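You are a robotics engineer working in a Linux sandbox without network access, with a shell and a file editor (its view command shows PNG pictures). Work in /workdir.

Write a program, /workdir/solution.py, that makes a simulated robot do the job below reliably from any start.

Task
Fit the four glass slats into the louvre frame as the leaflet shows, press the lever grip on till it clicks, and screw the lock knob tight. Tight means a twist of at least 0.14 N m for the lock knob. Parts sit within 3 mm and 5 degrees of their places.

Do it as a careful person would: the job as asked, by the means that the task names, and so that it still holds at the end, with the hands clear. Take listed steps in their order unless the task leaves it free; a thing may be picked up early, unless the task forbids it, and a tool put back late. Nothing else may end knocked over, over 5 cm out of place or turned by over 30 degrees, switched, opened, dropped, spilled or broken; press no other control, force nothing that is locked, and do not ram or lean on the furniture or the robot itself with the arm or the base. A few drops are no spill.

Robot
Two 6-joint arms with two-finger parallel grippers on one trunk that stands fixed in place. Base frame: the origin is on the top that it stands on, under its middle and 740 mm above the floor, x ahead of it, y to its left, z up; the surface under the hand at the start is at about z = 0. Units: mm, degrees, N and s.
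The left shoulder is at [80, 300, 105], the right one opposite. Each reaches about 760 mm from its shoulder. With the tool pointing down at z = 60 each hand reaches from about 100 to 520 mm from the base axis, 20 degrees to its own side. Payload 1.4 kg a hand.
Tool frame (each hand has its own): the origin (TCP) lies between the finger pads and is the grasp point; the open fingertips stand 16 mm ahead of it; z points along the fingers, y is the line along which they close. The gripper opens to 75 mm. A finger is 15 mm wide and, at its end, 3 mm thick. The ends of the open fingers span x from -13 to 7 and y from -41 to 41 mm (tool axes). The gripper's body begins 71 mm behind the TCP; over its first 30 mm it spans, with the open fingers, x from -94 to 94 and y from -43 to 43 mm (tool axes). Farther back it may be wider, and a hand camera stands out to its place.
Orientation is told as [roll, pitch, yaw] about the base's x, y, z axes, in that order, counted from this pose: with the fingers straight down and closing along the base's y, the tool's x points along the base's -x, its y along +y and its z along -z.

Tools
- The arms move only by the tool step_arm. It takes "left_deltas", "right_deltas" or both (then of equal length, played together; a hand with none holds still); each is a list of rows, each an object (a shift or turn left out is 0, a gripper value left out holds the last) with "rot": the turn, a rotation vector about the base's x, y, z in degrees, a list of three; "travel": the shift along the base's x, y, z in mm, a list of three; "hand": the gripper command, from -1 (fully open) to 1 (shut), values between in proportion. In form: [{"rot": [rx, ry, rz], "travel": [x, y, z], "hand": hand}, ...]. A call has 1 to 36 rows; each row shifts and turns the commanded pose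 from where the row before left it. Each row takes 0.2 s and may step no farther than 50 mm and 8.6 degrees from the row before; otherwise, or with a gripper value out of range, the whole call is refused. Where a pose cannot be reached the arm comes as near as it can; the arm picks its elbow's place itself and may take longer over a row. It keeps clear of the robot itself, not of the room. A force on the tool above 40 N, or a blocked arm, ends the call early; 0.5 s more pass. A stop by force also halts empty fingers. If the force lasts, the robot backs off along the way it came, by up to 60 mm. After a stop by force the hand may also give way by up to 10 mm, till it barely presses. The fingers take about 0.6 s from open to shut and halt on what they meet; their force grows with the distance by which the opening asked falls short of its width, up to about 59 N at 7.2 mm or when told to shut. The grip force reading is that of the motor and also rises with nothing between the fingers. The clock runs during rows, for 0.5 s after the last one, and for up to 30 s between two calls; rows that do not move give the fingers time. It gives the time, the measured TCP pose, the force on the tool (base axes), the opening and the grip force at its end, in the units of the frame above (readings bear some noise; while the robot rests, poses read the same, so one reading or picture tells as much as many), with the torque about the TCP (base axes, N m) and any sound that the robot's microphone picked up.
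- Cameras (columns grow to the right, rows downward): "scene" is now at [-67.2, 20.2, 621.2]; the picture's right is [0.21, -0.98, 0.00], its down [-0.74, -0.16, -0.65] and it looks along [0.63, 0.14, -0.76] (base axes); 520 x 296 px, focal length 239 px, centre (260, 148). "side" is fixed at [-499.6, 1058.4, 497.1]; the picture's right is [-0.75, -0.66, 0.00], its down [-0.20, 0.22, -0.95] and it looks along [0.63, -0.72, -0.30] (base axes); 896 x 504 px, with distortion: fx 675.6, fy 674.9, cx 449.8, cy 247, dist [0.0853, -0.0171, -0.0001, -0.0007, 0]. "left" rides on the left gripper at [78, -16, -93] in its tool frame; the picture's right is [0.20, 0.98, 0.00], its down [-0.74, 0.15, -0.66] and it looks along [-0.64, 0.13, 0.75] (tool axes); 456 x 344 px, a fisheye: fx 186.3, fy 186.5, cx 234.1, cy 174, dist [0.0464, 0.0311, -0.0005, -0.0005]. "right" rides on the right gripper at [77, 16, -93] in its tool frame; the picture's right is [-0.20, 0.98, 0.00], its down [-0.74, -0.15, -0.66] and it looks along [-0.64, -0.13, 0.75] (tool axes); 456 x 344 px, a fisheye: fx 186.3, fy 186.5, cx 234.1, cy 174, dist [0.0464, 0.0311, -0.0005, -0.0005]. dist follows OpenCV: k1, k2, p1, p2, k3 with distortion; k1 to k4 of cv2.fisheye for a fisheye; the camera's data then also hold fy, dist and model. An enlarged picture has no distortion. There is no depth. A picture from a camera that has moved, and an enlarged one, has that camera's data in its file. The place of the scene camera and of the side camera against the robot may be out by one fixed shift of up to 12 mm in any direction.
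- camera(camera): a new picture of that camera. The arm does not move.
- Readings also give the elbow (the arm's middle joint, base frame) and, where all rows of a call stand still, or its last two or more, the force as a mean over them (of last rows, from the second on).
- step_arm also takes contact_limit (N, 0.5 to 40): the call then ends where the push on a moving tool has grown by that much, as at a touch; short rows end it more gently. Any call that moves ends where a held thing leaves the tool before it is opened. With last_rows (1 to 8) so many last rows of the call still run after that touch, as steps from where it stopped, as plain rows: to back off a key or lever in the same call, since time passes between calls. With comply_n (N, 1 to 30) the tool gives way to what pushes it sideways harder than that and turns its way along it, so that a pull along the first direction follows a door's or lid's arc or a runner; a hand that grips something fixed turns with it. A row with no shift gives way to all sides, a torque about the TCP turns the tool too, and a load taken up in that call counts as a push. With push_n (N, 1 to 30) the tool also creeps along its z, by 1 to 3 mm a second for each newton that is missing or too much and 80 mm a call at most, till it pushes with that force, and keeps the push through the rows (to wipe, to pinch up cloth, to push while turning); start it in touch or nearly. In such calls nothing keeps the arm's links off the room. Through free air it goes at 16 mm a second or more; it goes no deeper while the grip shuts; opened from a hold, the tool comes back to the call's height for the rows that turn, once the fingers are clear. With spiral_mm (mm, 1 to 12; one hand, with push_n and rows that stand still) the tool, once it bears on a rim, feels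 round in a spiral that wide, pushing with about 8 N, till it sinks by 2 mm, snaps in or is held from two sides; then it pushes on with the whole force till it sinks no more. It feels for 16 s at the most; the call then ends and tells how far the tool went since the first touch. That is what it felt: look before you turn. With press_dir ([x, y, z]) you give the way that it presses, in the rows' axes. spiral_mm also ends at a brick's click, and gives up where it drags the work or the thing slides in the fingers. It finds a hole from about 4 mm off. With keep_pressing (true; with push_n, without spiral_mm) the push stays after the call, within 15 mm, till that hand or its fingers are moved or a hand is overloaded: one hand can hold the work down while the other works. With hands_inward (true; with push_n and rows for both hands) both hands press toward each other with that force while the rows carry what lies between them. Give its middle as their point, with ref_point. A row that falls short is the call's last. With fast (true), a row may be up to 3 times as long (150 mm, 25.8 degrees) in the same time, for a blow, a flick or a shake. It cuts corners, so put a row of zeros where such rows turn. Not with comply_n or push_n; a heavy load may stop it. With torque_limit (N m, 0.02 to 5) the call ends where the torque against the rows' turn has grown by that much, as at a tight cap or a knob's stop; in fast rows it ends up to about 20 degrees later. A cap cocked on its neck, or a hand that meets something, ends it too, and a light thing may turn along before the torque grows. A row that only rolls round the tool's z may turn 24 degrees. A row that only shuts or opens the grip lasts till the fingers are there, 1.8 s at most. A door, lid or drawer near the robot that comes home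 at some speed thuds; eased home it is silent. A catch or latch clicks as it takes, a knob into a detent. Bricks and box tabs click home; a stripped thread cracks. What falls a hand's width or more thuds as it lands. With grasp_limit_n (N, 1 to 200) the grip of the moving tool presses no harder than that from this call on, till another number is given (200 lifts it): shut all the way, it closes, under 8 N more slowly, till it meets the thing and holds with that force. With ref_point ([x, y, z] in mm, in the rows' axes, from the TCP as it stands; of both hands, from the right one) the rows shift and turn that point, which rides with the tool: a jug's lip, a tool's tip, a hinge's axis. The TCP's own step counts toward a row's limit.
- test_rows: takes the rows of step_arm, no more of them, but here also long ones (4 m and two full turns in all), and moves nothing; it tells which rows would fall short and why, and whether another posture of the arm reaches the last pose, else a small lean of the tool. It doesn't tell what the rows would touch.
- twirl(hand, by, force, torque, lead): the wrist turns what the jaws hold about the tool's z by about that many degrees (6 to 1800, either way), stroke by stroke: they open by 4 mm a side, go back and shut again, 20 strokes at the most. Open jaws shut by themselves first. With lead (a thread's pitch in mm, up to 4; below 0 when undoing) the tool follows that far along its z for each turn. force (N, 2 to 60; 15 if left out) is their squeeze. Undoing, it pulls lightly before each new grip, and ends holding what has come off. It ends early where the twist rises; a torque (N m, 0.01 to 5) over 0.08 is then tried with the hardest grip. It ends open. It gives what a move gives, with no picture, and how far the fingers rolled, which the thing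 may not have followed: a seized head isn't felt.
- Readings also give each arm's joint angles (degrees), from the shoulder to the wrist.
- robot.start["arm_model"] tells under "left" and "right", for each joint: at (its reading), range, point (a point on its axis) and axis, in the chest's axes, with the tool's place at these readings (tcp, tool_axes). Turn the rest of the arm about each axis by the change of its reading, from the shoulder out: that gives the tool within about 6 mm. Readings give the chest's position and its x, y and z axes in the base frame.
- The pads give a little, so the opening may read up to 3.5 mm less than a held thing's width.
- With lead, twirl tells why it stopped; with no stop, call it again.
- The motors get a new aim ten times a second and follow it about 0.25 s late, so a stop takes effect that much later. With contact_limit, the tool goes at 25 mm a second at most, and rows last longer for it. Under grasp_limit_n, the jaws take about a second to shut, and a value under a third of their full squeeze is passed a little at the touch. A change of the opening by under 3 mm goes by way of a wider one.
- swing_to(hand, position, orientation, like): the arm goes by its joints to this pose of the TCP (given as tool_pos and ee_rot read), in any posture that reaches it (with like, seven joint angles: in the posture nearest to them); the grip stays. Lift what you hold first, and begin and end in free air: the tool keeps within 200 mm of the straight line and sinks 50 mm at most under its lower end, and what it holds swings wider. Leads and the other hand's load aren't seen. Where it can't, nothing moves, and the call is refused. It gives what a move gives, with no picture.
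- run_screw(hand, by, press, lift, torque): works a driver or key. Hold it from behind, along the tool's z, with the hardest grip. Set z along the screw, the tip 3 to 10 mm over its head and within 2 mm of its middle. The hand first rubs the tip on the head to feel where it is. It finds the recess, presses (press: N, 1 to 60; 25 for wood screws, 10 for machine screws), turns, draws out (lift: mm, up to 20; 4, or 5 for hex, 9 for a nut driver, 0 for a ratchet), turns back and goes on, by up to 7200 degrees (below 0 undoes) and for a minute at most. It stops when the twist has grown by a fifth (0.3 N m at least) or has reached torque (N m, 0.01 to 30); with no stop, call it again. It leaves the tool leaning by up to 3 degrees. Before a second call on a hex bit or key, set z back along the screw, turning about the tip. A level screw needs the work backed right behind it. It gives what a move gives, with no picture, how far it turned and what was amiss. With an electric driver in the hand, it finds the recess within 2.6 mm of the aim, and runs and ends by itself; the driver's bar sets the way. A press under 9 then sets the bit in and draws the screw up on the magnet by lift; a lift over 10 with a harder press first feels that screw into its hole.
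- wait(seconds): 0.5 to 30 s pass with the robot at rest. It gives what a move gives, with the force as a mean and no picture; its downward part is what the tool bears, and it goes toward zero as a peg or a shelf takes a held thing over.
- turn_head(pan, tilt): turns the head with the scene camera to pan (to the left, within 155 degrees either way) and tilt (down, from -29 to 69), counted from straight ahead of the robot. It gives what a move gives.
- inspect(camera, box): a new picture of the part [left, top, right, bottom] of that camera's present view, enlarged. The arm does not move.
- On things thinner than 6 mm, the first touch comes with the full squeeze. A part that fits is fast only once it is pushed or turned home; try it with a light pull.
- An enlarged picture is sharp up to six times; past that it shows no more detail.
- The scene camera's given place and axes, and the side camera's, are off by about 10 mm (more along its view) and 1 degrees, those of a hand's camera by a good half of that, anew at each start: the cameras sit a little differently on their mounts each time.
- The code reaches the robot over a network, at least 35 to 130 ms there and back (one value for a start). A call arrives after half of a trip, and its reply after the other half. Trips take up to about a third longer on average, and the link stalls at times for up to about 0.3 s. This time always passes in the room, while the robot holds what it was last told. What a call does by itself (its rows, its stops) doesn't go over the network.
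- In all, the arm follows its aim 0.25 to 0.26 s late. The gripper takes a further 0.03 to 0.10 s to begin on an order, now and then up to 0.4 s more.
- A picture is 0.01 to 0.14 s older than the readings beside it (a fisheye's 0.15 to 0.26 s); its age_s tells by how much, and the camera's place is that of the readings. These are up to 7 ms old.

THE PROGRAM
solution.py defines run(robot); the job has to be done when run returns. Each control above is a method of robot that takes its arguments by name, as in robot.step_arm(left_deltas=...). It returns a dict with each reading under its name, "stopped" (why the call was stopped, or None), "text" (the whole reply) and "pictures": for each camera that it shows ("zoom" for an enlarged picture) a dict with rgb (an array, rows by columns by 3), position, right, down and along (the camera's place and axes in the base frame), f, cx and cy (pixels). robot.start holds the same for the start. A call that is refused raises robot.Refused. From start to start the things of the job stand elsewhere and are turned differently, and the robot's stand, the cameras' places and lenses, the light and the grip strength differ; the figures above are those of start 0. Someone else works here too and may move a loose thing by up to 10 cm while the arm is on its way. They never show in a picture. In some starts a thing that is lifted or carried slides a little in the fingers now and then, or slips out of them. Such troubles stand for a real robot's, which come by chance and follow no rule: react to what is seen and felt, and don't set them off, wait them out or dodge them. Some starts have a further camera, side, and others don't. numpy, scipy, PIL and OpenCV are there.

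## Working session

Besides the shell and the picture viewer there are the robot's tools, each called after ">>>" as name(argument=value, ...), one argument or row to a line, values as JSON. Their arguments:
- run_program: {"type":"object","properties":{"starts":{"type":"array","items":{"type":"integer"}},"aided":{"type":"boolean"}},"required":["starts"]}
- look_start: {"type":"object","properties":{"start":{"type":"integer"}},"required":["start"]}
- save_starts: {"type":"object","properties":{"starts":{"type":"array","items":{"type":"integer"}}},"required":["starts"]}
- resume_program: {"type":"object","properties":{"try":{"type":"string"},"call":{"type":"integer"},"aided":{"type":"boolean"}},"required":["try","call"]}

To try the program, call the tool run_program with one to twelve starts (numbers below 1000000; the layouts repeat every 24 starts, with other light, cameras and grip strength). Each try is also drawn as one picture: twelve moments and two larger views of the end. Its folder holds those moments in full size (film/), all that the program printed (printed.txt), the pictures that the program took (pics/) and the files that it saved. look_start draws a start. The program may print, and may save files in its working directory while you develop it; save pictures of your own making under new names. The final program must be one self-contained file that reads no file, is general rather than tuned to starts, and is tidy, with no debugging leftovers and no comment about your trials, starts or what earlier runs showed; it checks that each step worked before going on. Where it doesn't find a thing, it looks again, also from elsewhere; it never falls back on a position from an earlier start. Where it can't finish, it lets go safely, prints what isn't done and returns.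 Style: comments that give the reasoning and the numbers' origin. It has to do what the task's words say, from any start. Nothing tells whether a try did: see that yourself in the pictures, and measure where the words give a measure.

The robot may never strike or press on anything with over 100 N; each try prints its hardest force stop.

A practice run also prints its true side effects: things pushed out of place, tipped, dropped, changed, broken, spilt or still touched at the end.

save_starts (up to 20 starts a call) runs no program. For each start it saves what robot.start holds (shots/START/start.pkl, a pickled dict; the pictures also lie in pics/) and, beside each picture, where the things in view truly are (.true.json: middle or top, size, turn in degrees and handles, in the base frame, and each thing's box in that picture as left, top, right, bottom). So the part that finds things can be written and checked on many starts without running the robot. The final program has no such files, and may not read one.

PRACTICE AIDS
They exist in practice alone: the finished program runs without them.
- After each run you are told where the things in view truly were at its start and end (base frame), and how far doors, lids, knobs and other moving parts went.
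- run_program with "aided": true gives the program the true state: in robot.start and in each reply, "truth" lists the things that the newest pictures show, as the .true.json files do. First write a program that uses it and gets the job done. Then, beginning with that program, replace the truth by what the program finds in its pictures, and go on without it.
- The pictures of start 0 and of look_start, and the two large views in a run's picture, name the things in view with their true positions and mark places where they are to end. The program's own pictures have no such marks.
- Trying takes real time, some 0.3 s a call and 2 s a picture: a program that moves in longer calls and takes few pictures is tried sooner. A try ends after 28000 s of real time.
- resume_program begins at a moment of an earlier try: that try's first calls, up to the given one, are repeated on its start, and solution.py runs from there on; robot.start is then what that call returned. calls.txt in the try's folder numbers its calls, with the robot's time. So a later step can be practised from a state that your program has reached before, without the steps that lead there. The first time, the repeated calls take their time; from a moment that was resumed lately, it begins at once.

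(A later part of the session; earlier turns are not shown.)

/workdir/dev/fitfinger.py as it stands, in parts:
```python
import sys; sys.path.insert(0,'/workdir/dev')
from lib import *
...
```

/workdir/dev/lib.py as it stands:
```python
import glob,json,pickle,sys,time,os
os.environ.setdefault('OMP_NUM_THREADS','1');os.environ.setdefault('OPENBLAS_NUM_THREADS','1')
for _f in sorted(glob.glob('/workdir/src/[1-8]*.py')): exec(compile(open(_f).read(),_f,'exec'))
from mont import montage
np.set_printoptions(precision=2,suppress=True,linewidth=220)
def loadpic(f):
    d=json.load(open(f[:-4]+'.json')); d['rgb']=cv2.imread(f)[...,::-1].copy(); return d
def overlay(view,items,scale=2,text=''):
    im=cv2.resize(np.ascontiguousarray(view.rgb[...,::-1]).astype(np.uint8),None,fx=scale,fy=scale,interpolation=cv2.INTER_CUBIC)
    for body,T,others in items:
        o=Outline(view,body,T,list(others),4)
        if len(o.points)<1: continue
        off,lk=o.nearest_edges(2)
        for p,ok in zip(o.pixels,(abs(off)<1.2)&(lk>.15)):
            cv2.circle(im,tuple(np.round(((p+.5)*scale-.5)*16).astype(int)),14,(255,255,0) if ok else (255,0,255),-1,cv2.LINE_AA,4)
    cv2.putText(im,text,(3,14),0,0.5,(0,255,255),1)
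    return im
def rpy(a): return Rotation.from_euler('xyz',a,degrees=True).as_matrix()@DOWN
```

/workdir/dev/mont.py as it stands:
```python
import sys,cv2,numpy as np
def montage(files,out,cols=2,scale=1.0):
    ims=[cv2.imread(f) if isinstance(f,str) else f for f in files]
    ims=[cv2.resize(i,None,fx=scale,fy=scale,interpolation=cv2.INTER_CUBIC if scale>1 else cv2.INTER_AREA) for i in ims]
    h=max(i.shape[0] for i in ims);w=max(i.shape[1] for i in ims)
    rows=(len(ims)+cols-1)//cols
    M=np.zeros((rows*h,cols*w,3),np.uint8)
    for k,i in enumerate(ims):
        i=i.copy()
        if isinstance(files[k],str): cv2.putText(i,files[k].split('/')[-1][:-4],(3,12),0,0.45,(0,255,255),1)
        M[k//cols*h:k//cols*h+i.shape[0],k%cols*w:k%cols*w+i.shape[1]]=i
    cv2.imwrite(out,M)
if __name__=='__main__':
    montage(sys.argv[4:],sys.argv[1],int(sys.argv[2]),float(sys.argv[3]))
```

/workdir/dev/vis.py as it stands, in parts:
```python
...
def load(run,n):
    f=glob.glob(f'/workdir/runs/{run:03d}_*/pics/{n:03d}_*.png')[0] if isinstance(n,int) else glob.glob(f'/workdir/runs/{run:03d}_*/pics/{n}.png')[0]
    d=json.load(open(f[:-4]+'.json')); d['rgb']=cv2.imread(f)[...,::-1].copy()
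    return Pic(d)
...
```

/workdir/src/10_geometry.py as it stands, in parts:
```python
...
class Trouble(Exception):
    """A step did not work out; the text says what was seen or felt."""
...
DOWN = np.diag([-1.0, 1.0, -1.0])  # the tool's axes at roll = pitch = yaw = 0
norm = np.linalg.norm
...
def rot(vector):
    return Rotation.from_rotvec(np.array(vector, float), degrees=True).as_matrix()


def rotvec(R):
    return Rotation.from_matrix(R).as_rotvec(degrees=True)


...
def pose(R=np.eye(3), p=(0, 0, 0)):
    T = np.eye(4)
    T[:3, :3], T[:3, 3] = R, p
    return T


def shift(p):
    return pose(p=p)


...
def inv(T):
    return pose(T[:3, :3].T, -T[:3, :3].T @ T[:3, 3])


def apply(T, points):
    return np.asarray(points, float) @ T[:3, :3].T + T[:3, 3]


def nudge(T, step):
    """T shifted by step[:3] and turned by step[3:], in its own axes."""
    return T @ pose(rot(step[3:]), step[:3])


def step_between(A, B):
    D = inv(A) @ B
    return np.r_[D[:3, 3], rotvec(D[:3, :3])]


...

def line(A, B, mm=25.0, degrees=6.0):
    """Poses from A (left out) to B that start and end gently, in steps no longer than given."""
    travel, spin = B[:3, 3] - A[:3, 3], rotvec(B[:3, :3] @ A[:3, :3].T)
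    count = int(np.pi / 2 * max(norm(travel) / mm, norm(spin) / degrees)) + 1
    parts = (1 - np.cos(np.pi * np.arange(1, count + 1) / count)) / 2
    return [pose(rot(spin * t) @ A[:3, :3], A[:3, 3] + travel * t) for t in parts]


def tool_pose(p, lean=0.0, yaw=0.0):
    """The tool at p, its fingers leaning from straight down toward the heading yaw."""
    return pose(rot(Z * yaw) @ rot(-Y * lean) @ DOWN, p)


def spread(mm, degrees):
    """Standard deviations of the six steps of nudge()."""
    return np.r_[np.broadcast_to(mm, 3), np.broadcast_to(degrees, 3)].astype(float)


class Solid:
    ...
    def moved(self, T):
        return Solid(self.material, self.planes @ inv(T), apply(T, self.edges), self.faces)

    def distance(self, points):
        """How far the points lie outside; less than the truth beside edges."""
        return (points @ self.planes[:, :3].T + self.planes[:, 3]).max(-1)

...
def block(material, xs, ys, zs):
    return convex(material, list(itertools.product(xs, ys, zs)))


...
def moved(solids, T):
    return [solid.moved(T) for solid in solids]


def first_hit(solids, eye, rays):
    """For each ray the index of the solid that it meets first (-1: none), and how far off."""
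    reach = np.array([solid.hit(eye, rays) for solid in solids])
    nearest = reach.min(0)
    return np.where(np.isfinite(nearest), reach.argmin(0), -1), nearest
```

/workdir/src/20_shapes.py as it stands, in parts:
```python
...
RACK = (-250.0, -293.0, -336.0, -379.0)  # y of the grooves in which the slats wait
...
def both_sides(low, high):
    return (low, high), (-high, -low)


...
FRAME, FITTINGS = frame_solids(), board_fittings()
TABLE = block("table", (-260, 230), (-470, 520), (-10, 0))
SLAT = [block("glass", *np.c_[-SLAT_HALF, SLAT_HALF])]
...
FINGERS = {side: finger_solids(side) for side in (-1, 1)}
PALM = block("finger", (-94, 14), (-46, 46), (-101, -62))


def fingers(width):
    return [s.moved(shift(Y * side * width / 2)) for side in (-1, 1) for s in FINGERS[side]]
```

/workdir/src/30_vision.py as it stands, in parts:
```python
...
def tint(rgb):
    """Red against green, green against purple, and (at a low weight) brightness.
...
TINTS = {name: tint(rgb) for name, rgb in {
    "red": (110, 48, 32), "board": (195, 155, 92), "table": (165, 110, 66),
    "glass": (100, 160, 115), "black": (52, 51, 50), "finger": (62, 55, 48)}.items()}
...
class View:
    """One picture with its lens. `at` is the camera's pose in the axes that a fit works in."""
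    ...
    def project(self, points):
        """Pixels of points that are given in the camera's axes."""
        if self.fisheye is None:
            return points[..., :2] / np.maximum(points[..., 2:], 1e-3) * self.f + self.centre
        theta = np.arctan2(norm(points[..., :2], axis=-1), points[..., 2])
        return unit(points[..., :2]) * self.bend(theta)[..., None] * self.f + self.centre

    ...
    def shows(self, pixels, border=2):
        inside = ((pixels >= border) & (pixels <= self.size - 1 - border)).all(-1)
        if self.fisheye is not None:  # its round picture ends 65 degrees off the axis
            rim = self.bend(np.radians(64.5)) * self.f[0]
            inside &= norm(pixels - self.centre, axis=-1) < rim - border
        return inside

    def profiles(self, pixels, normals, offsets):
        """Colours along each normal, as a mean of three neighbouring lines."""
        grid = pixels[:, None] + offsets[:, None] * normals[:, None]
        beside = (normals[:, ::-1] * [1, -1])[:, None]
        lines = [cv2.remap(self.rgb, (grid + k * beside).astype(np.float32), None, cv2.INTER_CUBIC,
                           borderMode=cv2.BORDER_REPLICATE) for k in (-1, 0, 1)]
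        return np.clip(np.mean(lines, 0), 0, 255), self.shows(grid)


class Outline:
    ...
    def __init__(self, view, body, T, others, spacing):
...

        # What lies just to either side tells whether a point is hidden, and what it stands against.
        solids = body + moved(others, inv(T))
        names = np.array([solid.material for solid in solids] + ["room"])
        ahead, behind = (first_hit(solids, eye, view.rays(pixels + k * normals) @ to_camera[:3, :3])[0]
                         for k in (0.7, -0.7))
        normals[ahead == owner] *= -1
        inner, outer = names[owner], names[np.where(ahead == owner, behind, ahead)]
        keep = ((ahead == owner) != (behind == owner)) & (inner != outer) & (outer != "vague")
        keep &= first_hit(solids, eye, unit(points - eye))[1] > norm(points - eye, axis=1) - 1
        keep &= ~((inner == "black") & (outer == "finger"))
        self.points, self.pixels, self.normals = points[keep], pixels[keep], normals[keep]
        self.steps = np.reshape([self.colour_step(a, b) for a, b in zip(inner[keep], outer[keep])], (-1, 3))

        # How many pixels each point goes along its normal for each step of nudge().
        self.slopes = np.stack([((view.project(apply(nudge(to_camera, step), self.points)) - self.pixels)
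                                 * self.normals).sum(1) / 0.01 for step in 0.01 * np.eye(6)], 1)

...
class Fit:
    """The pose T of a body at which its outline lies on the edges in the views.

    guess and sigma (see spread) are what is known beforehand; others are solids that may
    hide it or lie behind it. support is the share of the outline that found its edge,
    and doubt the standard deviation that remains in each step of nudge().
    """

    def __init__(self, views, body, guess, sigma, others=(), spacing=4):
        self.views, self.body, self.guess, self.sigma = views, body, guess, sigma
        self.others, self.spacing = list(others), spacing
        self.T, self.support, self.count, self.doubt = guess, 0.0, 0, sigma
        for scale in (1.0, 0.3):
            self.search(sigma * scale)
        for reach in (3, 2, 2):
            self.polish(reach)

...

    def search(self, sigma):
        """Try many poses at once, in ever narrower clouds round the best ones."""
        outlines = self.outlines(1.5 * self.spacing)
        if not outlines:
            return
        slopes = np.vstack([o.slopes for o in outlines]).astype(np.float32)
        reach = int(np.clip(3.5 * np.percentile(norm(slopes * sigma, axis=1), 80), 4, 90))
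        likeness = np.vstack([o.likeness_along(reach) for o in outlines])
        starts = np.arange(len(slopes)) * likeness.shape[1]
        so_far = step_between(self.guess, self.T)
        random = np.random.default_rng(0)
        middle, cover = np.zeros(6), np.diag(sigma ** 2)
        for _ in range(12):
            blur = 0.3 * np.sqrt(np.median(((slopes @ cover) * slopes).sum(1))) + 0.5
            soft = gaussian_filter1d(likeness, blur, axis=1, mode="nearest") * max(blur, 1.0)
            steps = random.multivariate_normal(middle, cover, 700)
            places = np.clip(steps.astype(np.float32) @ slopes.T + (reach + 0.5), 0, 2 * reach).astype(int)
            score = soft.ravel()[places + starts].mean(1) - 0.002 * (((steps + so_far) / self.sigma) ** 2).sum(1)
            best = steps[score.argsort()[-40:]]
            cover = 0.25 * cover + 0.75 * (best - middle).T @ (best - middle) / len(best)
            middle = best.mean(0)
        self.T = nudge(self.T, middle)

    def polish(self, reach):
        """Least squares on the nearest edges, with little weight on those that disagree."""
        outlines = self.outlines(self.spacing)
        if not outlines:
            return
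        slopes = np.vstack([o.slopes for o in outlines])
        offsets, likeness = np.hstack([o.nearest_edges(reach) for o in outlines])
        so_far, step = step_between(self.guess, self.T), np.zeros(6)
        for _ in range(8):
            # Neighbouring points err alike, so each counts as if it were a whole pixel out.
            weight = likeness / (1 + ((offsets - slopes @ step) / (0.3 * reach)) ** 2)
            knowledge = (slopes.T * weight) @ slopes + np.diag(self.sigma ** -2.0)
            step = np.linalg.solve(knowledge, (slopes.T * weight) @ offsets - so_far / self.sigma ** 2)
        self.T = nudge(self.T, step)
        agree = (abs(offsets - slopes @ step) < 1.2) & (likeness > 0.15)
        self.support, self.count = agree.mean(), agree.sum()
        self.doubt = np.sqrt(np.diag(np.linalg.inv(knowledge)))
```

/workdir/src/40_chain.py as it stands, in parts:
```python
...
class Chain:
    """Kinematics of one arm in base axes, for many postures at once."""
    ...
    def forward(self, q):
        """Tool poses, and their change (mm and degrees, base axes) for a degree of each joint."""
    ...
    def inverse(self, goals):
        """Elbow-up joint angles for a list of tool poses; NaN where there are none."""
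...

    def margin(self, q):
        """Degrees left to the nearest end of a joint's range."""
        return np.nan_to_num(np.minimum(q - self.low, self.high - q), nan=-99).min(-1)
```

View /tmp/a.png

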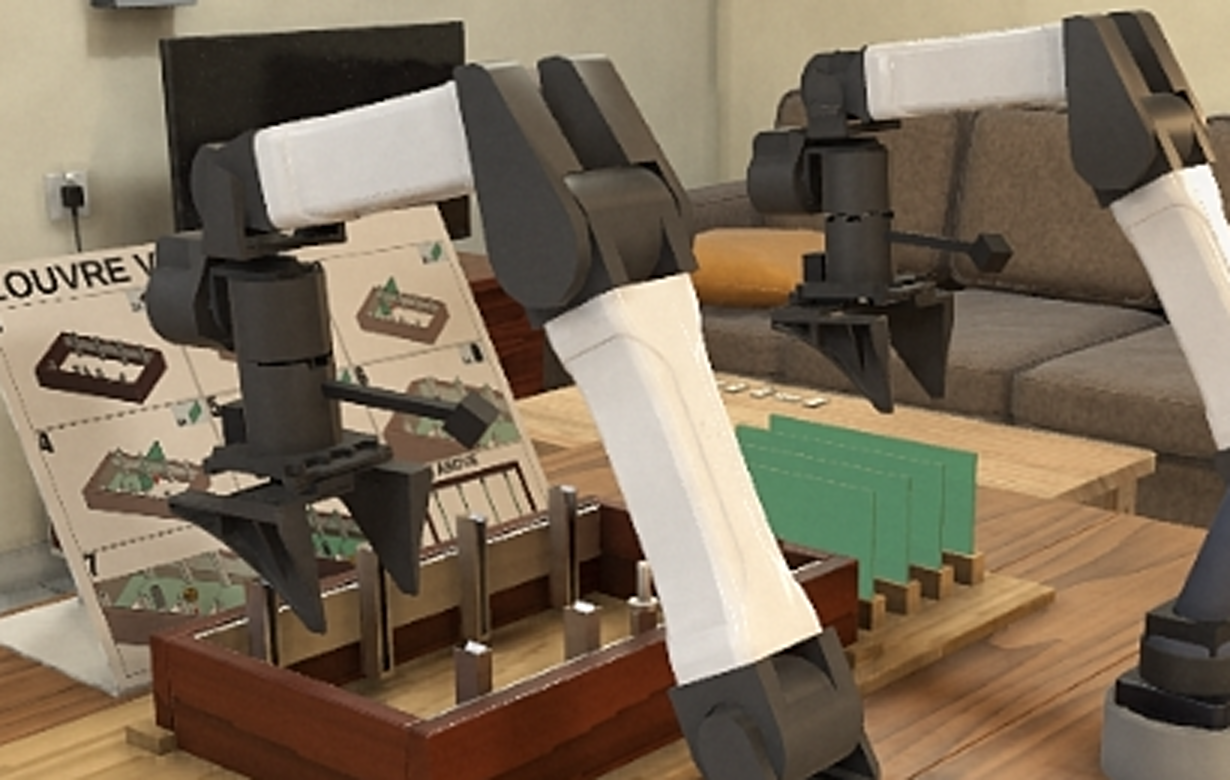

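```bash
cd /workdir && python3 - <<'E'
def sub(f,*pairs):
    s=open(f).read()
    for a,b in pairs:
        assert s.count(a)==1,(f,a,s.count(a))
        s=s.replace(a,b)
    open(f,'w').write(s)
open('dev/ed.py','w').write('''def sub(f,*pairs):
    f='/workdir/src/'+f if not f.startswith('/') else f
    import glob
    f=glob.glob(f+'*')[0]
    s=open(f).read()
    for a,b in pairs:
        assert s.count(a)==1,(f,a,s.count(a))
        s=s.replace(a,b)
    open(f,'w').write(s)
''')
sub('src/10_geometry.py',('''    """Standard deviations of the six steps of nudge()."""
    return np.r_[np.broadcast_to(mm, 3), np.broadcast_to(degrees, 3)].astype(float)''','''    """The covariance of the six steps of nudge(), from their standard deviations."""
    return np.diag(np.r_[np.broadcast_to(mm, 3), np.broadcast_to(degrees, 3)] ** 2.0)'''),
('''def first_hit(''','''def wireframe(solids, spacing=12):
    """Points along all edges, to test for clearance."""
    points = [np.linspace(a, b, int(norm(b - a) / spacing) + 2) for solid in solids for a, b in solid.edges]
    points = np.vstack(points)
    return points[np.unique((points / 4).round(), axis=0, return_index=True)[1]]


def clearance(points, poses, solids):
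    """For each pose the least distance of the points that it carries from the solids."""
    poses = np.reshape(poses, (-1, 4, 4))
    placed = points @ poses[:, :3, :3].swapaxes(1, 2) + poses[:, None, :3, 3]
    return np.min([solid.distance(placed).min(1) for solid in solids], 0)


def first_hit('''),
('''        return (points @ self.planes[:, :3].T + self.planes[:, 3]).max(-1)''','''        flat = self.planes[:, :3] @ np.reshape(points, (-1, 3)).T + self.planes[:, 3:]
        return flat.max(0).reshape(np.shape(points)[:-1])'''))
sub('src/30_vision.py',('''    guess and sigma (see spread) are''','''    guess and its covariance prior (see spread) are'''),
("and doubt the standard deviation that remains in each step of nudge().","and doubt the covariance that remains."),
("def __init__(self, views, body, guess, sigma, others=(), spacing=4):","def __init__(self, views, body, guess, prior, others=(), spacing=4):"),
("self.views, self.body, self.guess, self.sigma = views, body, guess, sigma","self.views, self.body, self.guess, self.known = views, body, guess, np.linalg.inv(prior)"),
("guess, 0.0, 0, sigma","guess, 0.0, 0, prior"),("self.search(sigma * scale)","self.search(prior * scale ** 2)"),
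("def search(self, sigma):","def search(self, cover):"),
("np.percentile(norm(slopes * sigma, axis=1), 80)","np.percentile(((slopes @ cover) * slopes).sum(1), 80) ** 0.5"),
("middle, cover = np.zeros(6), np.diag(sigma ** 2)","middle = np.zeros(6)"),
("            score = soft.ravel()[places + starts].mean(1) - 0.002 * (((steps + so_far) / self.sigma) ** 2).sum(1)",
"            surprise = (((steps + so_far) @ self.known) * (steps + so_far)).sum(1)\n            score = soft.ravel()[places + starts].mean(1) - 0.002 * surprise"),
("np.diag(self.sigma ** -2.0)","self.known"),("so_far / self.sigma ** 2","self.known @ so_far"),
("""        keep = ((ahead == owner) != (behind == owner)) & (inner != outer) & (outer != "vague")
""","""        keep = ((ahead == owner) != (behind == owner)) & (inner != outer)
        keep &= (outer != "vague") | ((inner != "board") & (inner != "metal"))
"""),
('''    def profiles(self''','''    def pixels(self, points):
        return self.project(apply(inv(self.at), points))

    def profiles(self'''))
sub('src/20_shapes.py',('''PALM = block("finger", (-94, 14), (-46, 46), (-101, -62))
''','''PALM = block("finger", (-94, 8), (-43, 43), (-101, -62))
WRIST = block("finger", (-76, -12), (-32, 32), (-200, -101))
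'''),('''for s in FINGERS[side]]
''','''for s in FINGERS[side]]


def knuckles(width):
    return [block("finger", (-82, 6.2), ys, (-66, -51.8)) for ys in both_sides(width / 2 + 4, width / 2 + 25)]
'''))
E
cat > src/50_arm.py <<'E'
# A joint sticks until its command is 0.5 to 1 degree away. A command that trembles by these
# amounts, row by row, just breaks the friction: the tool then shakes by about 1 mm, but follows
# to 0.5 mm. Shoulder and elbow go opposite ways so that their shaking partly cancels.
TREMBLE = np.array([0.9, 1.85, -1.7, 1.4, 1.3, 1.3])
SHOULDER_TREMBLE = 1.7  # more by this times the sine of its angle, since its friction grows with the load
REACH_MARGIN = np.array([6, 6, 16, 5, 12, 6])  # degrees kept from the joints' ends in planning


def ease(count):
    return (1 - np.cos(np.pi * np.arange(1, count + 1) / count)) / 2


class Arm:
    """One arm with its camera. It takes and tells true poses in frame axes.

    How its readings err is learnt from every picture of the frame, with a Kalman filter. The
    errors are: a nudge of the frame's place, an offset of each joint and a nudge of the tool.
    """

    def __init__(self, robot, side):
        self.robot, self.side = robot, side
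        self.chain = Chain(robot.start["arm_model"][side], robot.start["chest position"])
        self.base = np.eye(4)  # the base in frame axes, once the frame is found
        self.errors = np.zeros(18)
        self.doubt = np.diag(np.r_[10, 10, 2, 0.1, 0.1, 1.5, [1.5] * 6, [1.0] * 3, [0.4] * 3] ** 2)
        self.heard = ""
        self.read(robot.start)
        self.mount = inv(self.told) @ View(robot.start["pictures"][side]).told  # the camera in tool axes
        self.aim = self.told  # the commanded pose, on which the next row builds
        self.wanted = self.q  # the joint angles that are meant by it
        self.lead = np.zeros(6)  # what is added to them against sag

    # -- where it is

    def read(self, reply):
        self.told = pose(Rotation.from_euler("xyz", reply[self.side + "_ee_rot"], degrees=True).as_matrix() @ DOWN,
                         reply[self.side + "_tool_pos"])
        self.q = np.array(reply[self.side + "_joint angles"])[Chain.USED]
        # Joint angles are told to 0.1 degree, the tool's place to 0.1 mm: together they are finer.
        T, slopes = self.chain.forward(self.q)
        miss = np.r_[self.told[:3, 3] - T[:3, 3], rotvec(self.told[:3, :3] @ T[:3, :3].T)]
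        self.q = self.q + np.linalg.solve(slopes.T @ slopes + 4 * np.eye(6), slopes.T @ miss)
        self.width, self.force = reply[self.side + "_width"], np.array(reply[self.side + "_ft_force"])
        self.reply = reply

    def tool_at(self, q, errors=None):
        errors = self.errors if errors is None else errors
        reached = nudge(np.eye(4), errors[:6]) @ self.base @ self.chain.forward(q + errors[6:12])[0]
        return nudge(reached, errors[12:])

    def joints_for(self, poses):
        base, tool = nudge(np.eye(4), self.errors[:6]) @ self.base, nudge(np.eye(4), self.errors[12:])
        return self.chain.inverse(inv(base) @ np.array(poses) @ inv(tool)) - self.errors[6:12]

    def spare(self, poses):
        """Degrees by which the poses keep within the planning range of the joints."""
        return self.chain.margin(self.joints_for(poses), REACH_MARGIN)

    @property
    def tool(self):
        return self.tool_at(self.q)

    @property
    def goal(self):
        return self.tool_at(self.wanted)

    def hand(self):
        """The solids of the hand that its own camera may see."""
        return moved(fingers(self.width) + knuckles(self.width) + [PALM], self.tool)

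    def hull(self, width):
        """Points on the hand and its camera, in tool axes."""
        y = np.sign(self.mount[1, 3]) * 16
        camera = block("finger", (66, 100), (y - 16, y + 16), (-120, -82))
        return wireframe(fingers(width) + knuckles(width) + [PALM, WRIST, camera], 16)

    # -- seeing

    def picture(self, box=None):
        if box is None:
            view = View(self.robot.camera(camera=self.side)["pictures"][self.side])
        else:
            view = View(self.robot.inspect(camera=self.side, box=[int(v) for v in box])["pictures"]["zoom"])
        view.at = self.tool @ self.mount
        return view

    def find_mount(self):
        """Measure where the camera sits, from the fingers' outline at two openings."""
        shots = []
        for width in (75, 8):
            self.open(width)
            shots.append((self.picture([134, 90, 334, 270]), self.width))
        best = None
        for depth in (0, 9, -9):  # the mount errs most along the view
            mount, doubt, support = nudge(self.mount, np.r_[0, 0, depth, 0, 0, 0]), spread((4, 4, 7), 0.35), []
            for view, width in shots:
                view.at = mount
                mount, fit = locate(view, fingers(width), doubt, knuckles(width) + [PALM])
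                doubt = fit.doubt + spread(0.15, 0.02)
                support.append(fit.support)
            log("mount", self.side, step_between(self.mount, mount), support)  # DBG
            if min(support) > 0.7:
                self.mount = mount
                return
        raise Trouble(f"the {self.side} camera does not show its fingers clearly")

    def look(self, others):
        """Take a picture and learn from the frame in it where the tool is. None if it isn't recognised."""
        view = self.picture()

        def camera(errors):
            return self.tool_at(self.q, errors) @ self.mount

        # Between looks the gears' play (0.1 degree) is taken up anew, and the frame may shift.
        self.doubt = self.doubt + np.diag(np.r_[0.3, 0.3, 0.1, 0, 0, 0.05, [0.12] * 6, [0] * 6] ** 2)
        slopes = np.stack([step_between(view.at, camera(self.errors + step)) / 0.01
                           for step in 0.01 * np.eye(18)], 1)
        prior, expected = slopes @ self.doubt @ slopes.T, view.at
        for wider in (1, 3):
            view.at = expected
            seen, fit = locate(view, FRAME, prior * wider ** 2, others, self.hand())
            log("look", self.side, step_between(expected, seen), fit.support, fit.count, np.sqrt(np.diag(fit.doubt)))  # DBG
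            if fit.support > 0.68 and fit.count > 40:
                break
        else:
            return None
        gain = self.doubt @ slopes.T @ np.linalg.inv(prior)
        for _ in range(3):
            self.errors = self.errors + gain @ step_between(camera(self.errors), seen)
        self.doubt = wider ** 2 * (self.doubt - gain @ prior @ gain.T) + gain @ fit.doubt @ gain.T
        view.at = camera(self.errors)
        return view

    # -- moving

    def send(self, rows, **options):
        self.read(self.robot.step_arm(**{self.side + "_deltas": rows}, **options))
        if self.reply["stopped"]:
            self.take_over()
            raise Trouble(f"the {self.side} arm was stopped: {self.reply['stopped']}")

    def take_over(self):
        """Go on from where the arm stands, after the robot has set the command itself."""
        self.aim, self.wanted = self.told, self.q

    def play(self, path, tremble=False):
        """Go through joint angles, one to a row."""
        commands = np.array(path) + self.lead
        if tremble:
            size = TREMBLE + np.outer(np.sin(np.radians(commands[:, 1])), np.eye(6)[1] * SHOULDER_TREMBLE)
            commands += size * (-1) ** np.arange(len(path))[::-1, None]
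        # The last row stands still, so that the next picture, which is 0.25 s old, shows the arm at rest.
        commands = np.vstack([commands] + [path[-1] + self.lead] * (1 + tremble))
        aims = self.chain.forward(np.clip(commands, self.chain.low + 0.5, self.chain.high - 0.5))[0]
        rows = []
        for aim in aims:
            travel, spin = aim[:3, 3] - self.aim[:3, 3], rotvec(aim[:3, :3] @ self.aim[:3, :3].T)
            parts = int(max(norm(travel) / 49, norm(spin) / 8.5)) + 1
            rows += [{"travel": (travel / parts).tolist(), "rot": (spin / parts).tolist()}] * parts
            self.aim = aim
        self.wanted = path[-1]
        for start in range(0, len(rows), 36):
            self.send(rows[start:start + 36])

    def line_to(self, goal, pace, gently=True):
        start = self.goal
        travel, spin = goal[:3, 3] - start[:3, 3], rotvec(goal[:3, :3] @ start[:3, :3].T)
        count = int(max(norm(travel), 4 * norm(spin)) / pace) + 1
        parts = ease(count) if gently else np.arange(1, count + 1) / count
        path = self.joints_for([pose(rot(spin * t) @ start[:3, :3], start[:3, 3] + travel * t) for t in parts])
        if self.chain.margin(path[-1]) < 0 or np.isnan(path).any():
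            raise Trouble(f"the {self.side} arm does not reach {goal[:3, 3].round()}")
        return path

    def move(self, goal, pace=12):
        """In a straight line, at so many mm a row; it ends up to 8 mm short."""
        self.play(self.line_to(goal, pace))

    def creep(self, goal, pace=2.5, dwell=6):
        """Slowly and exactly. Gives by how much the tool stays off the goal."""
        path = self.line_to(goal, pace, gently=False)
        self.play(np.vstack([path] + [path[-1]] * dwell), tremble=True)
        log("creep", goal[:3, 3], self.tool[:3, 3] - goal[:3, 3], self.q - self.wanted, self.force)  # DBG
        return self.tool[:3, 3] - goal[:3, 3]

    def settle(self, goal, within=0.8):
        """Creep to a goal in free air, and learn the sag there."""
        for _ in range(4):
            miss = self.creep(goal, pace=4, dwell=9)
            if norm(miss) < within and abs(self.wanted - self.q).max() < 0.5 * within:
                return
            self.lead = np.clip(self.lead + 0.8 * (self.wanted - self.q), -5, 5)
        if norm(miss) > 4:
            raise Trouble(f"the {self.side} hand stays {norm(miss):.0f} mm off its goal")

    def route(self, end, points, obstacles):
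        """A path through joint space that keeps the points (tool axes) clear; None if there is none.

        Shoulder or elbow may be raised after the start and before the end.
        """
        lifts = [np.zeros(6)] + [-size * np.eye(6)[joint] for size in (5, 10, 16, 24, 36) for joint in (1, 2)]
        ends = np.array([self.wanted, end])
        needed = clearance(points, self.tool_at(ends), obstacles) - 2
        for first, second in sorted(itertools.product(lifts, lifts), key=lambda pair: -np.sum(pair)):
            corners = np.array([ends[0], ends[0] + first, end + second, end])
            if self.chain.margin(corners).min() < min(3, self.chain.margin(ends).min()):
                continue
            path = np.vstack([a + np.outer(ease(int((abs(b - a) / PACE).max()) + 1), b - a)
                              for a, b in zip(corners, corners[1:])])
            poses = self.tool_at(path)
            # Near its ends the path may be as close as they are; it has to gain 1 mm in 4 from there.
            away = norm(poses[:, None, :3, 3] - self.tool_at(ends)[:, :3, 3], axis=-1)
            if (clearance(points, poses, obstacles) > np.minimum((needed + away / 4).min(1), 22)).all():
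                return path

    def travel(self, goal, obstacles, load=()):
        """Go round the obstacles to a pose or to joint angles. load: solids in tool axes."""
        end = self.joints_for(goal)[0] if np.ndim(goal) == 2 else goal
        points = np.vstack([self.hull(self.width)] + [wireframe([solid]) for solid in load])
        path = self.route(end, points, obstacles) if self.chain.margin(end) > 0 else None
        if path is None:
            raise Trouble(f"the {self.side} arm has no clear way")
        self.play(path)

    def open(self, width):
        self.send([{"hand": 1 - width / 37.5}, {}])

    def shut(self):
        self.send([{"hand": 1.0}, {}])


E
python3 - <<'E'
import sys; sys.path.insert(0,'/workdir/dev')
from ed import sub
sub('40',('''    def margin(self, q):
        """Degrees left to the nearest end of a joint's range."""
        return np.nan_to_num(np.minimum(q - self.low, self.high - q), nan=-99).min(-1)''','''    def margin(self, q, kept=0):
        """Degrees left to the nearest end of a joint's range."""
        return np.nan_to_num(np.minimum(q - self.low, self.high - q) - kept, nan=-99).min(-1)'''))
sub('50',("REACH_MARGIN = ","PACE = np.array([2.2, 2.2, 2.5, 3.5, 3.5, 4.5])  # degrees a row in free air: about 80 mm/s at the tool\nREACH_MARGIN = "),("        best = None\n",""))
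s=open('/workdir/src/10_geometry.py').read();a=s.index('def line(');b=s.index('def tool_pose');open('/workdir/src/10_geometry.py','w').write(s[:a]+s[b:])
open('/workdir/src/30_vision.py','a').write('''def locate(view, body, prior, others, carried=()):
    """The camera's pose against a body that stands still, and the fit that gave it.

    view.at is the guess. carried are solids that move with the camera.
    """
    guess = camera = view.at
    carried, view.at = moved(carried, inv(guess)), np.eye(4)
    for _ in range(3):  # a long step changes what hides what, so the fit is then repeated
        fit = Fit([view], moved(body, inv(camera)), np.eye(4), prior, moved(others, inv(camera)) + carried)
        camera = camera @ inv(fit.T)
        if norm(fit.T[:3, 3]) < 2.5 and norm(rotvec(fit.T[:3, :3])) < 0.7:
            break
    view.at = camera
    return camera, fit


def frame_guesses(view):
    """Likely poses of the frame in base axes, from the pattern of colours of frame, board and slats."""
    samples = [((x, y, 79), "red") for x in (-113, 113) for y in range(-180, 181, 45)]
    samples += [((x, y, 79), "red") for x in (-60, 0, 60) for y in (-188, 188)]
    samples += [((x, y, 100), "glass") for x in (-70, 0, 70) for y in RACK]
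    samples += [((x, 265, 12), "board") for x in range(-120, 161, 40)]
    samples += [((0, y, 12), "board") for y in (-90, -30, 30, 90)]
    samples += [((x, y, 0), "table") for x in (-120, 0, 120) for y in (350, -490)]
    samples += [((x, y, 0), "table") for x in (-200, 220) for y in (-360, -270, -90, 90, 270)]
    points, expected = np.array([p for p, _ in samples], float), np.array([TINTS[name] for _, name in samples])
    seen = cv2.GaussianBlur(tint(view.rgb), (0, 0), view.f[0] / 100)
    places = np.mgrid[120:700:15, -500:501:15, 0:1].reshape(3, -1).T
    found = []
    for yaw in range(0, 360, 6):
        pixels = view.pixels(places[:, None] + points @ rot(Z * yaw).T)
        columns, rows = np.clip(pixels.round().astype(int), 0, view.size - 1).T
        off = seen[rows.T, columns.T] - expected
        off -= np.clip(off.mean(1, keepdims=True), -0.15, 0.15)  # the camera's colour cast
        misfit = np.where(view.shows(pixels), np.minimum(norm(off, axis=-1), 0.6), 0.4).mean(1)
        found.append((misfit.min(), pose(rot(Z * yaw), places[misfit.argmin()])))
    return [T for _, T in sorted(found, key=lambda entry: entry[0])[:3]]


''')
E
cat > /tmp/s1.py <<'E'
import sys; sys.path.insert(0,'/workdir/dev')
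from lib import *
def test(pic,F):
    v=View(pic);v.at=v.told;t=time.time();G=frame_guesses(v);t1=time.time();out=[]
    for g in G[:2]:
        body=FRAME+[SLAT[0].moved(shift([0,y,62])) for y in RACK]
        for s in(1,.4):
            f=Fit([v],body,g,spread((12,12,10),(1,1,3))*s*s,moved(FITTINGS+[TABLE],g),3);g=f.T
        out+=[f.T[:3,3]-F,rotvec(f.T[:3,:3]),'%.2f'%f.support]
    print(G[0][:3,3]-F,rotvec(G[0][:3,:3])[2].round(),*out,'%.1f %.1f'%(t1-t,time.time()-t1))
for f in sorted(glob.glob('/workdir/runs/009*/log.pkl')):
    d=pickle.load(open(f,'rb'))
    for p in d['scene']: test(p,d['F'])
for s in range(24):
    d=pickle.load(open(f'/workdir/shots/{s}/start.pkl','rb'));tr=json.load(open(f'/workdir/shots/{s}/pics/000_scene.true.json'));tr=tr if isinstance(tr,list) else tr['things']
    F=[t for t in tr if t['name']=='louvre frame']
    if F: print(s,end=' ');test(d['pictures']['scene'],np.array(F[0]['centre'])*[1,1,0])
E
python3 /tmp/s1.py
```

```text
[-20.   5.   0.] 0.0 [  1.67   8.77 -12.28] [0.21 0.84 0.68] 0.82 [  1.64   8.78 -12.25] [0.21 0.85 0.67] 0.82 2.2 0.8
[ -5. -25.   0.] -168.0 [  5.98 -35.76 -17.36] [  -0.54    2.08 -178.57] 0.40 [  1.96   9.54 -12.77] [  -1.24    0.54 -179.31] 0.63 2.2 1.0
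[-35.  10.   0.] 0.0 [-13.36  -4.11 -22.65] [-0.51  0.82  0.31] 0.91 [-13.31  -4.1  -22.68] [-0.51  0.81  0.31] 0.90 1.9 0.7
[-35. -20.   0.] 0.0 [-13.97  -4.02 -21.99] [-0.67  1.1   0.21] 0.92 [-13.92  -4.03 -22.01] [-0.66  1.11  0.2 ] 0.93 2.3 1.4
[-20. -15.   0.] 0.0 [-1.26 -4.97 -7.04] [ 0.05 -0.45 -1.34] 0.93 [-0.96 -5.02 -7.24] [ 0.08 -0.49 -1.28] 0.91 2.0 0.7
[-20.   0.   0.] 0.0 [-1.3  -4.85 -7.4 ] [ 0.09 -0.12 -1.18] 0.93 [-1.3  -4.85 -7.41] [ 0.09 -0.13 -1.18] 0.94 2.1 1.1
0 [-20. -15.   0.] 0.0 [-16.23  -8.87   2.15] [ 0.81  0.4  -0.47] 0.81 [-16.26  -8.86   2.17] [ 0.8   0.41 -0.48] 0.81 2.0 0.8
1 [-35. -15.   0.] 0.0 [-26.15  -7.35   3.99] [-0.31 -0.54  0.59] 0.87 [-26.2   -7.36   4.03] [-0.32 -0.52  0.6 ] 0.87 2.0 0.7
2 [-20. -15.   0.] 0.0 [-0.66 -2.37 -7.44] [ 0.12 -0.44 -1.36] 0.93 [-0.31 -2.43 -7.65] [ 0.15 -0.51 -1.26] 0.91 2.0 0.7
3 [-20.   0.   0.] 0.0 [-16.75  -1.04   2.85] [ 0.49  0.99 -0.54] 0.84 [-16.75  -1.04   2.85] [ 0.49  0.99 -0.55] 0.84 2.0 0.8
4 [ 330. -790.    0.] -66.0 [ 335.01 -801.05    9.58] [  0.25   0.15 -66.98] 0.12 [ 384.68 -808.83   16.  ] [ 0.35 -0.29 92.42] 0.25 2.1 0.4
5 [-20. -20.   0.] 0.0 [ -0.14 -21.33 -10.39] [-1.28  0.07 -0.12] 0.88 [ -0.16 -21.34 -10.37] [-1.29  0.07 -0.12] 0.88 2.4 1.0
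6 [ 0. 20.  0.] 0.0 [ 6.87 19.23 -1.85] [ 0.41 -0.89  0.12] 0.82 [ 6.85 19.23 -1.83] [ 0.42 -0.9   0.12] 0.83 2.3 0.9
7 [0. 0. 0.] 0.0 [-3.93  2.57  9.46] [ 1.13 -0.18  0.53] 0.82 [-3.94  2.58  9.47] [ 1.13 -0.18  0.53] 0.82 2.3 1.1
8 [-30.  -5.   0.] 0.0 [-11.19  -0.58  -6.57] [0.58 0.09 0.42] 0.86 [-11.2   -0.58  -6.55] [0.57 0.09 0.41] 0.86 2.3 0.9
9 [-15. -50.   0.] 180.0 [ -9.03 -32.3  -14.91] [  -0.3     0.34 -179.7 ] 0.41 [365.93 230.5   -7.23] [  -0.41    0.03 -173.25] 0.20 2.4 0.6
10 [  -5. -115.    0.] -174.0 [   2.79 -115.77  -13.51] [  -0.94    1.33 -178.51] 0.36 [  1.32   8.4  -13.79] [0.12 0.76 0.63] 0.71 2.1 0.8
11 [  0. -20.   0.] 0.0 [ -2.92 -17.59  17.61] [-0.11 -1.33 -0.45] 0.88 [ -2.93 -17.59  17.62] [-0.1  -1.33 -0.45] 0.88 1.4 0.5
12 [ 10. -30.   0.] 0.0 [ 21.84  -9.26 -15.63] [-1.21 -0.6  -0.31] 0.90 [ 22.22  -9.35 -15.86] [-1.17 -0.59 -0.19] 0.88 1.9 0.5
13 [-35. -10.   0.] 0.0 [-30.88  -4.86  -1.07] [-0.88  0.8   0.1 ] 0.86 [-30.88  -4.87  -1.07] [-0.88  0.81  0.1 ] 0.86 1.4 0.6
14 [-35. -20.   0.] 0.0 [-12.83  -4.35 -22.55] [-0.46  0.81  0.29] 0.88 [-12.81  -4.34 -22.56] [-0.46  0.8   0.3 ] 0.88 1.4 0.5
15 [-5.  0.  0.] 0.0 [  9.8    4.04 -10.66] [ 0.78 -0.55 -0.23] 0.82 [  9.77   4.06 -10.61] [ 0.77 -0.57 -0.27] 0.84 1.4 0.6
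16 [-5. 15.  0.] 0.0 [ 6.55 14.79  2.47] [ 0.32 -0.26  0.63] 0.89 [ 6.58 14.78  2.43] [ 0.33 -0.25  0.65] 0.89 1.8 0.7
17 [-15. -10.   0.] 0.0 [  7.18  10.56 -34.91] [ 0.69  0.34 -0.36] 0.85 [-142.39 -283.9    -7.28] [ -0.24   0.26 -90.77] 0.16 2.0 0.7
18 [-15. -15.   0.] 6.0 [-10.87 -20.21   6.4 ] [-0.82 -0.67 -0.9 ] 0.85 [-10.88 -20.21   6.4 ] [-0.83 -0.67 -0.91] 0.85 2.0 0.6
19 [-5.  5.  0.] 0.0 [ 2.85  3.16 -4.28] [ 0.37  0.49 -0.25] 0.84 [ 2.84  3.16 -4.27] [ 0.37  0.49 -0.25] 0.84 1.3 0.6
20 [10.  0.  0.] 0.0 [18.4   4.59 -6.04] [-0.23 -0.73  0.48] 0.87 [18.33  4.61 -5.97] [-0.25 -0.7   0.46] 0.87 1.4 0.5
21 [10.  0.  0.] 0.0 [10.49  7.18  8.97] [-0.45 -0.1  -0.04] 0.84 [10.5   7.18  8.96] [-0.45 -0.1  -0.04] 0.84 1.5 0.5
22 [  -5. -140.    0.] 180.0 [   3.62 -109.76   -9.91] [ -1.92  -0.36 179.48] 0.50 [  1.48 -23.71  -6.12] [-0.07 -0.71 -0.61] 0.79 1.4 0.5
23 [ -5. -30.   0.] 0.0 [ 13.44  -8.22 -17.52] [ 0.28 -0.45 -0.24] 0.84 [ 13.35  -8.2  -17.44] [ 0.28 -0.45 -0.27] 0.86 1.5 0.6
```

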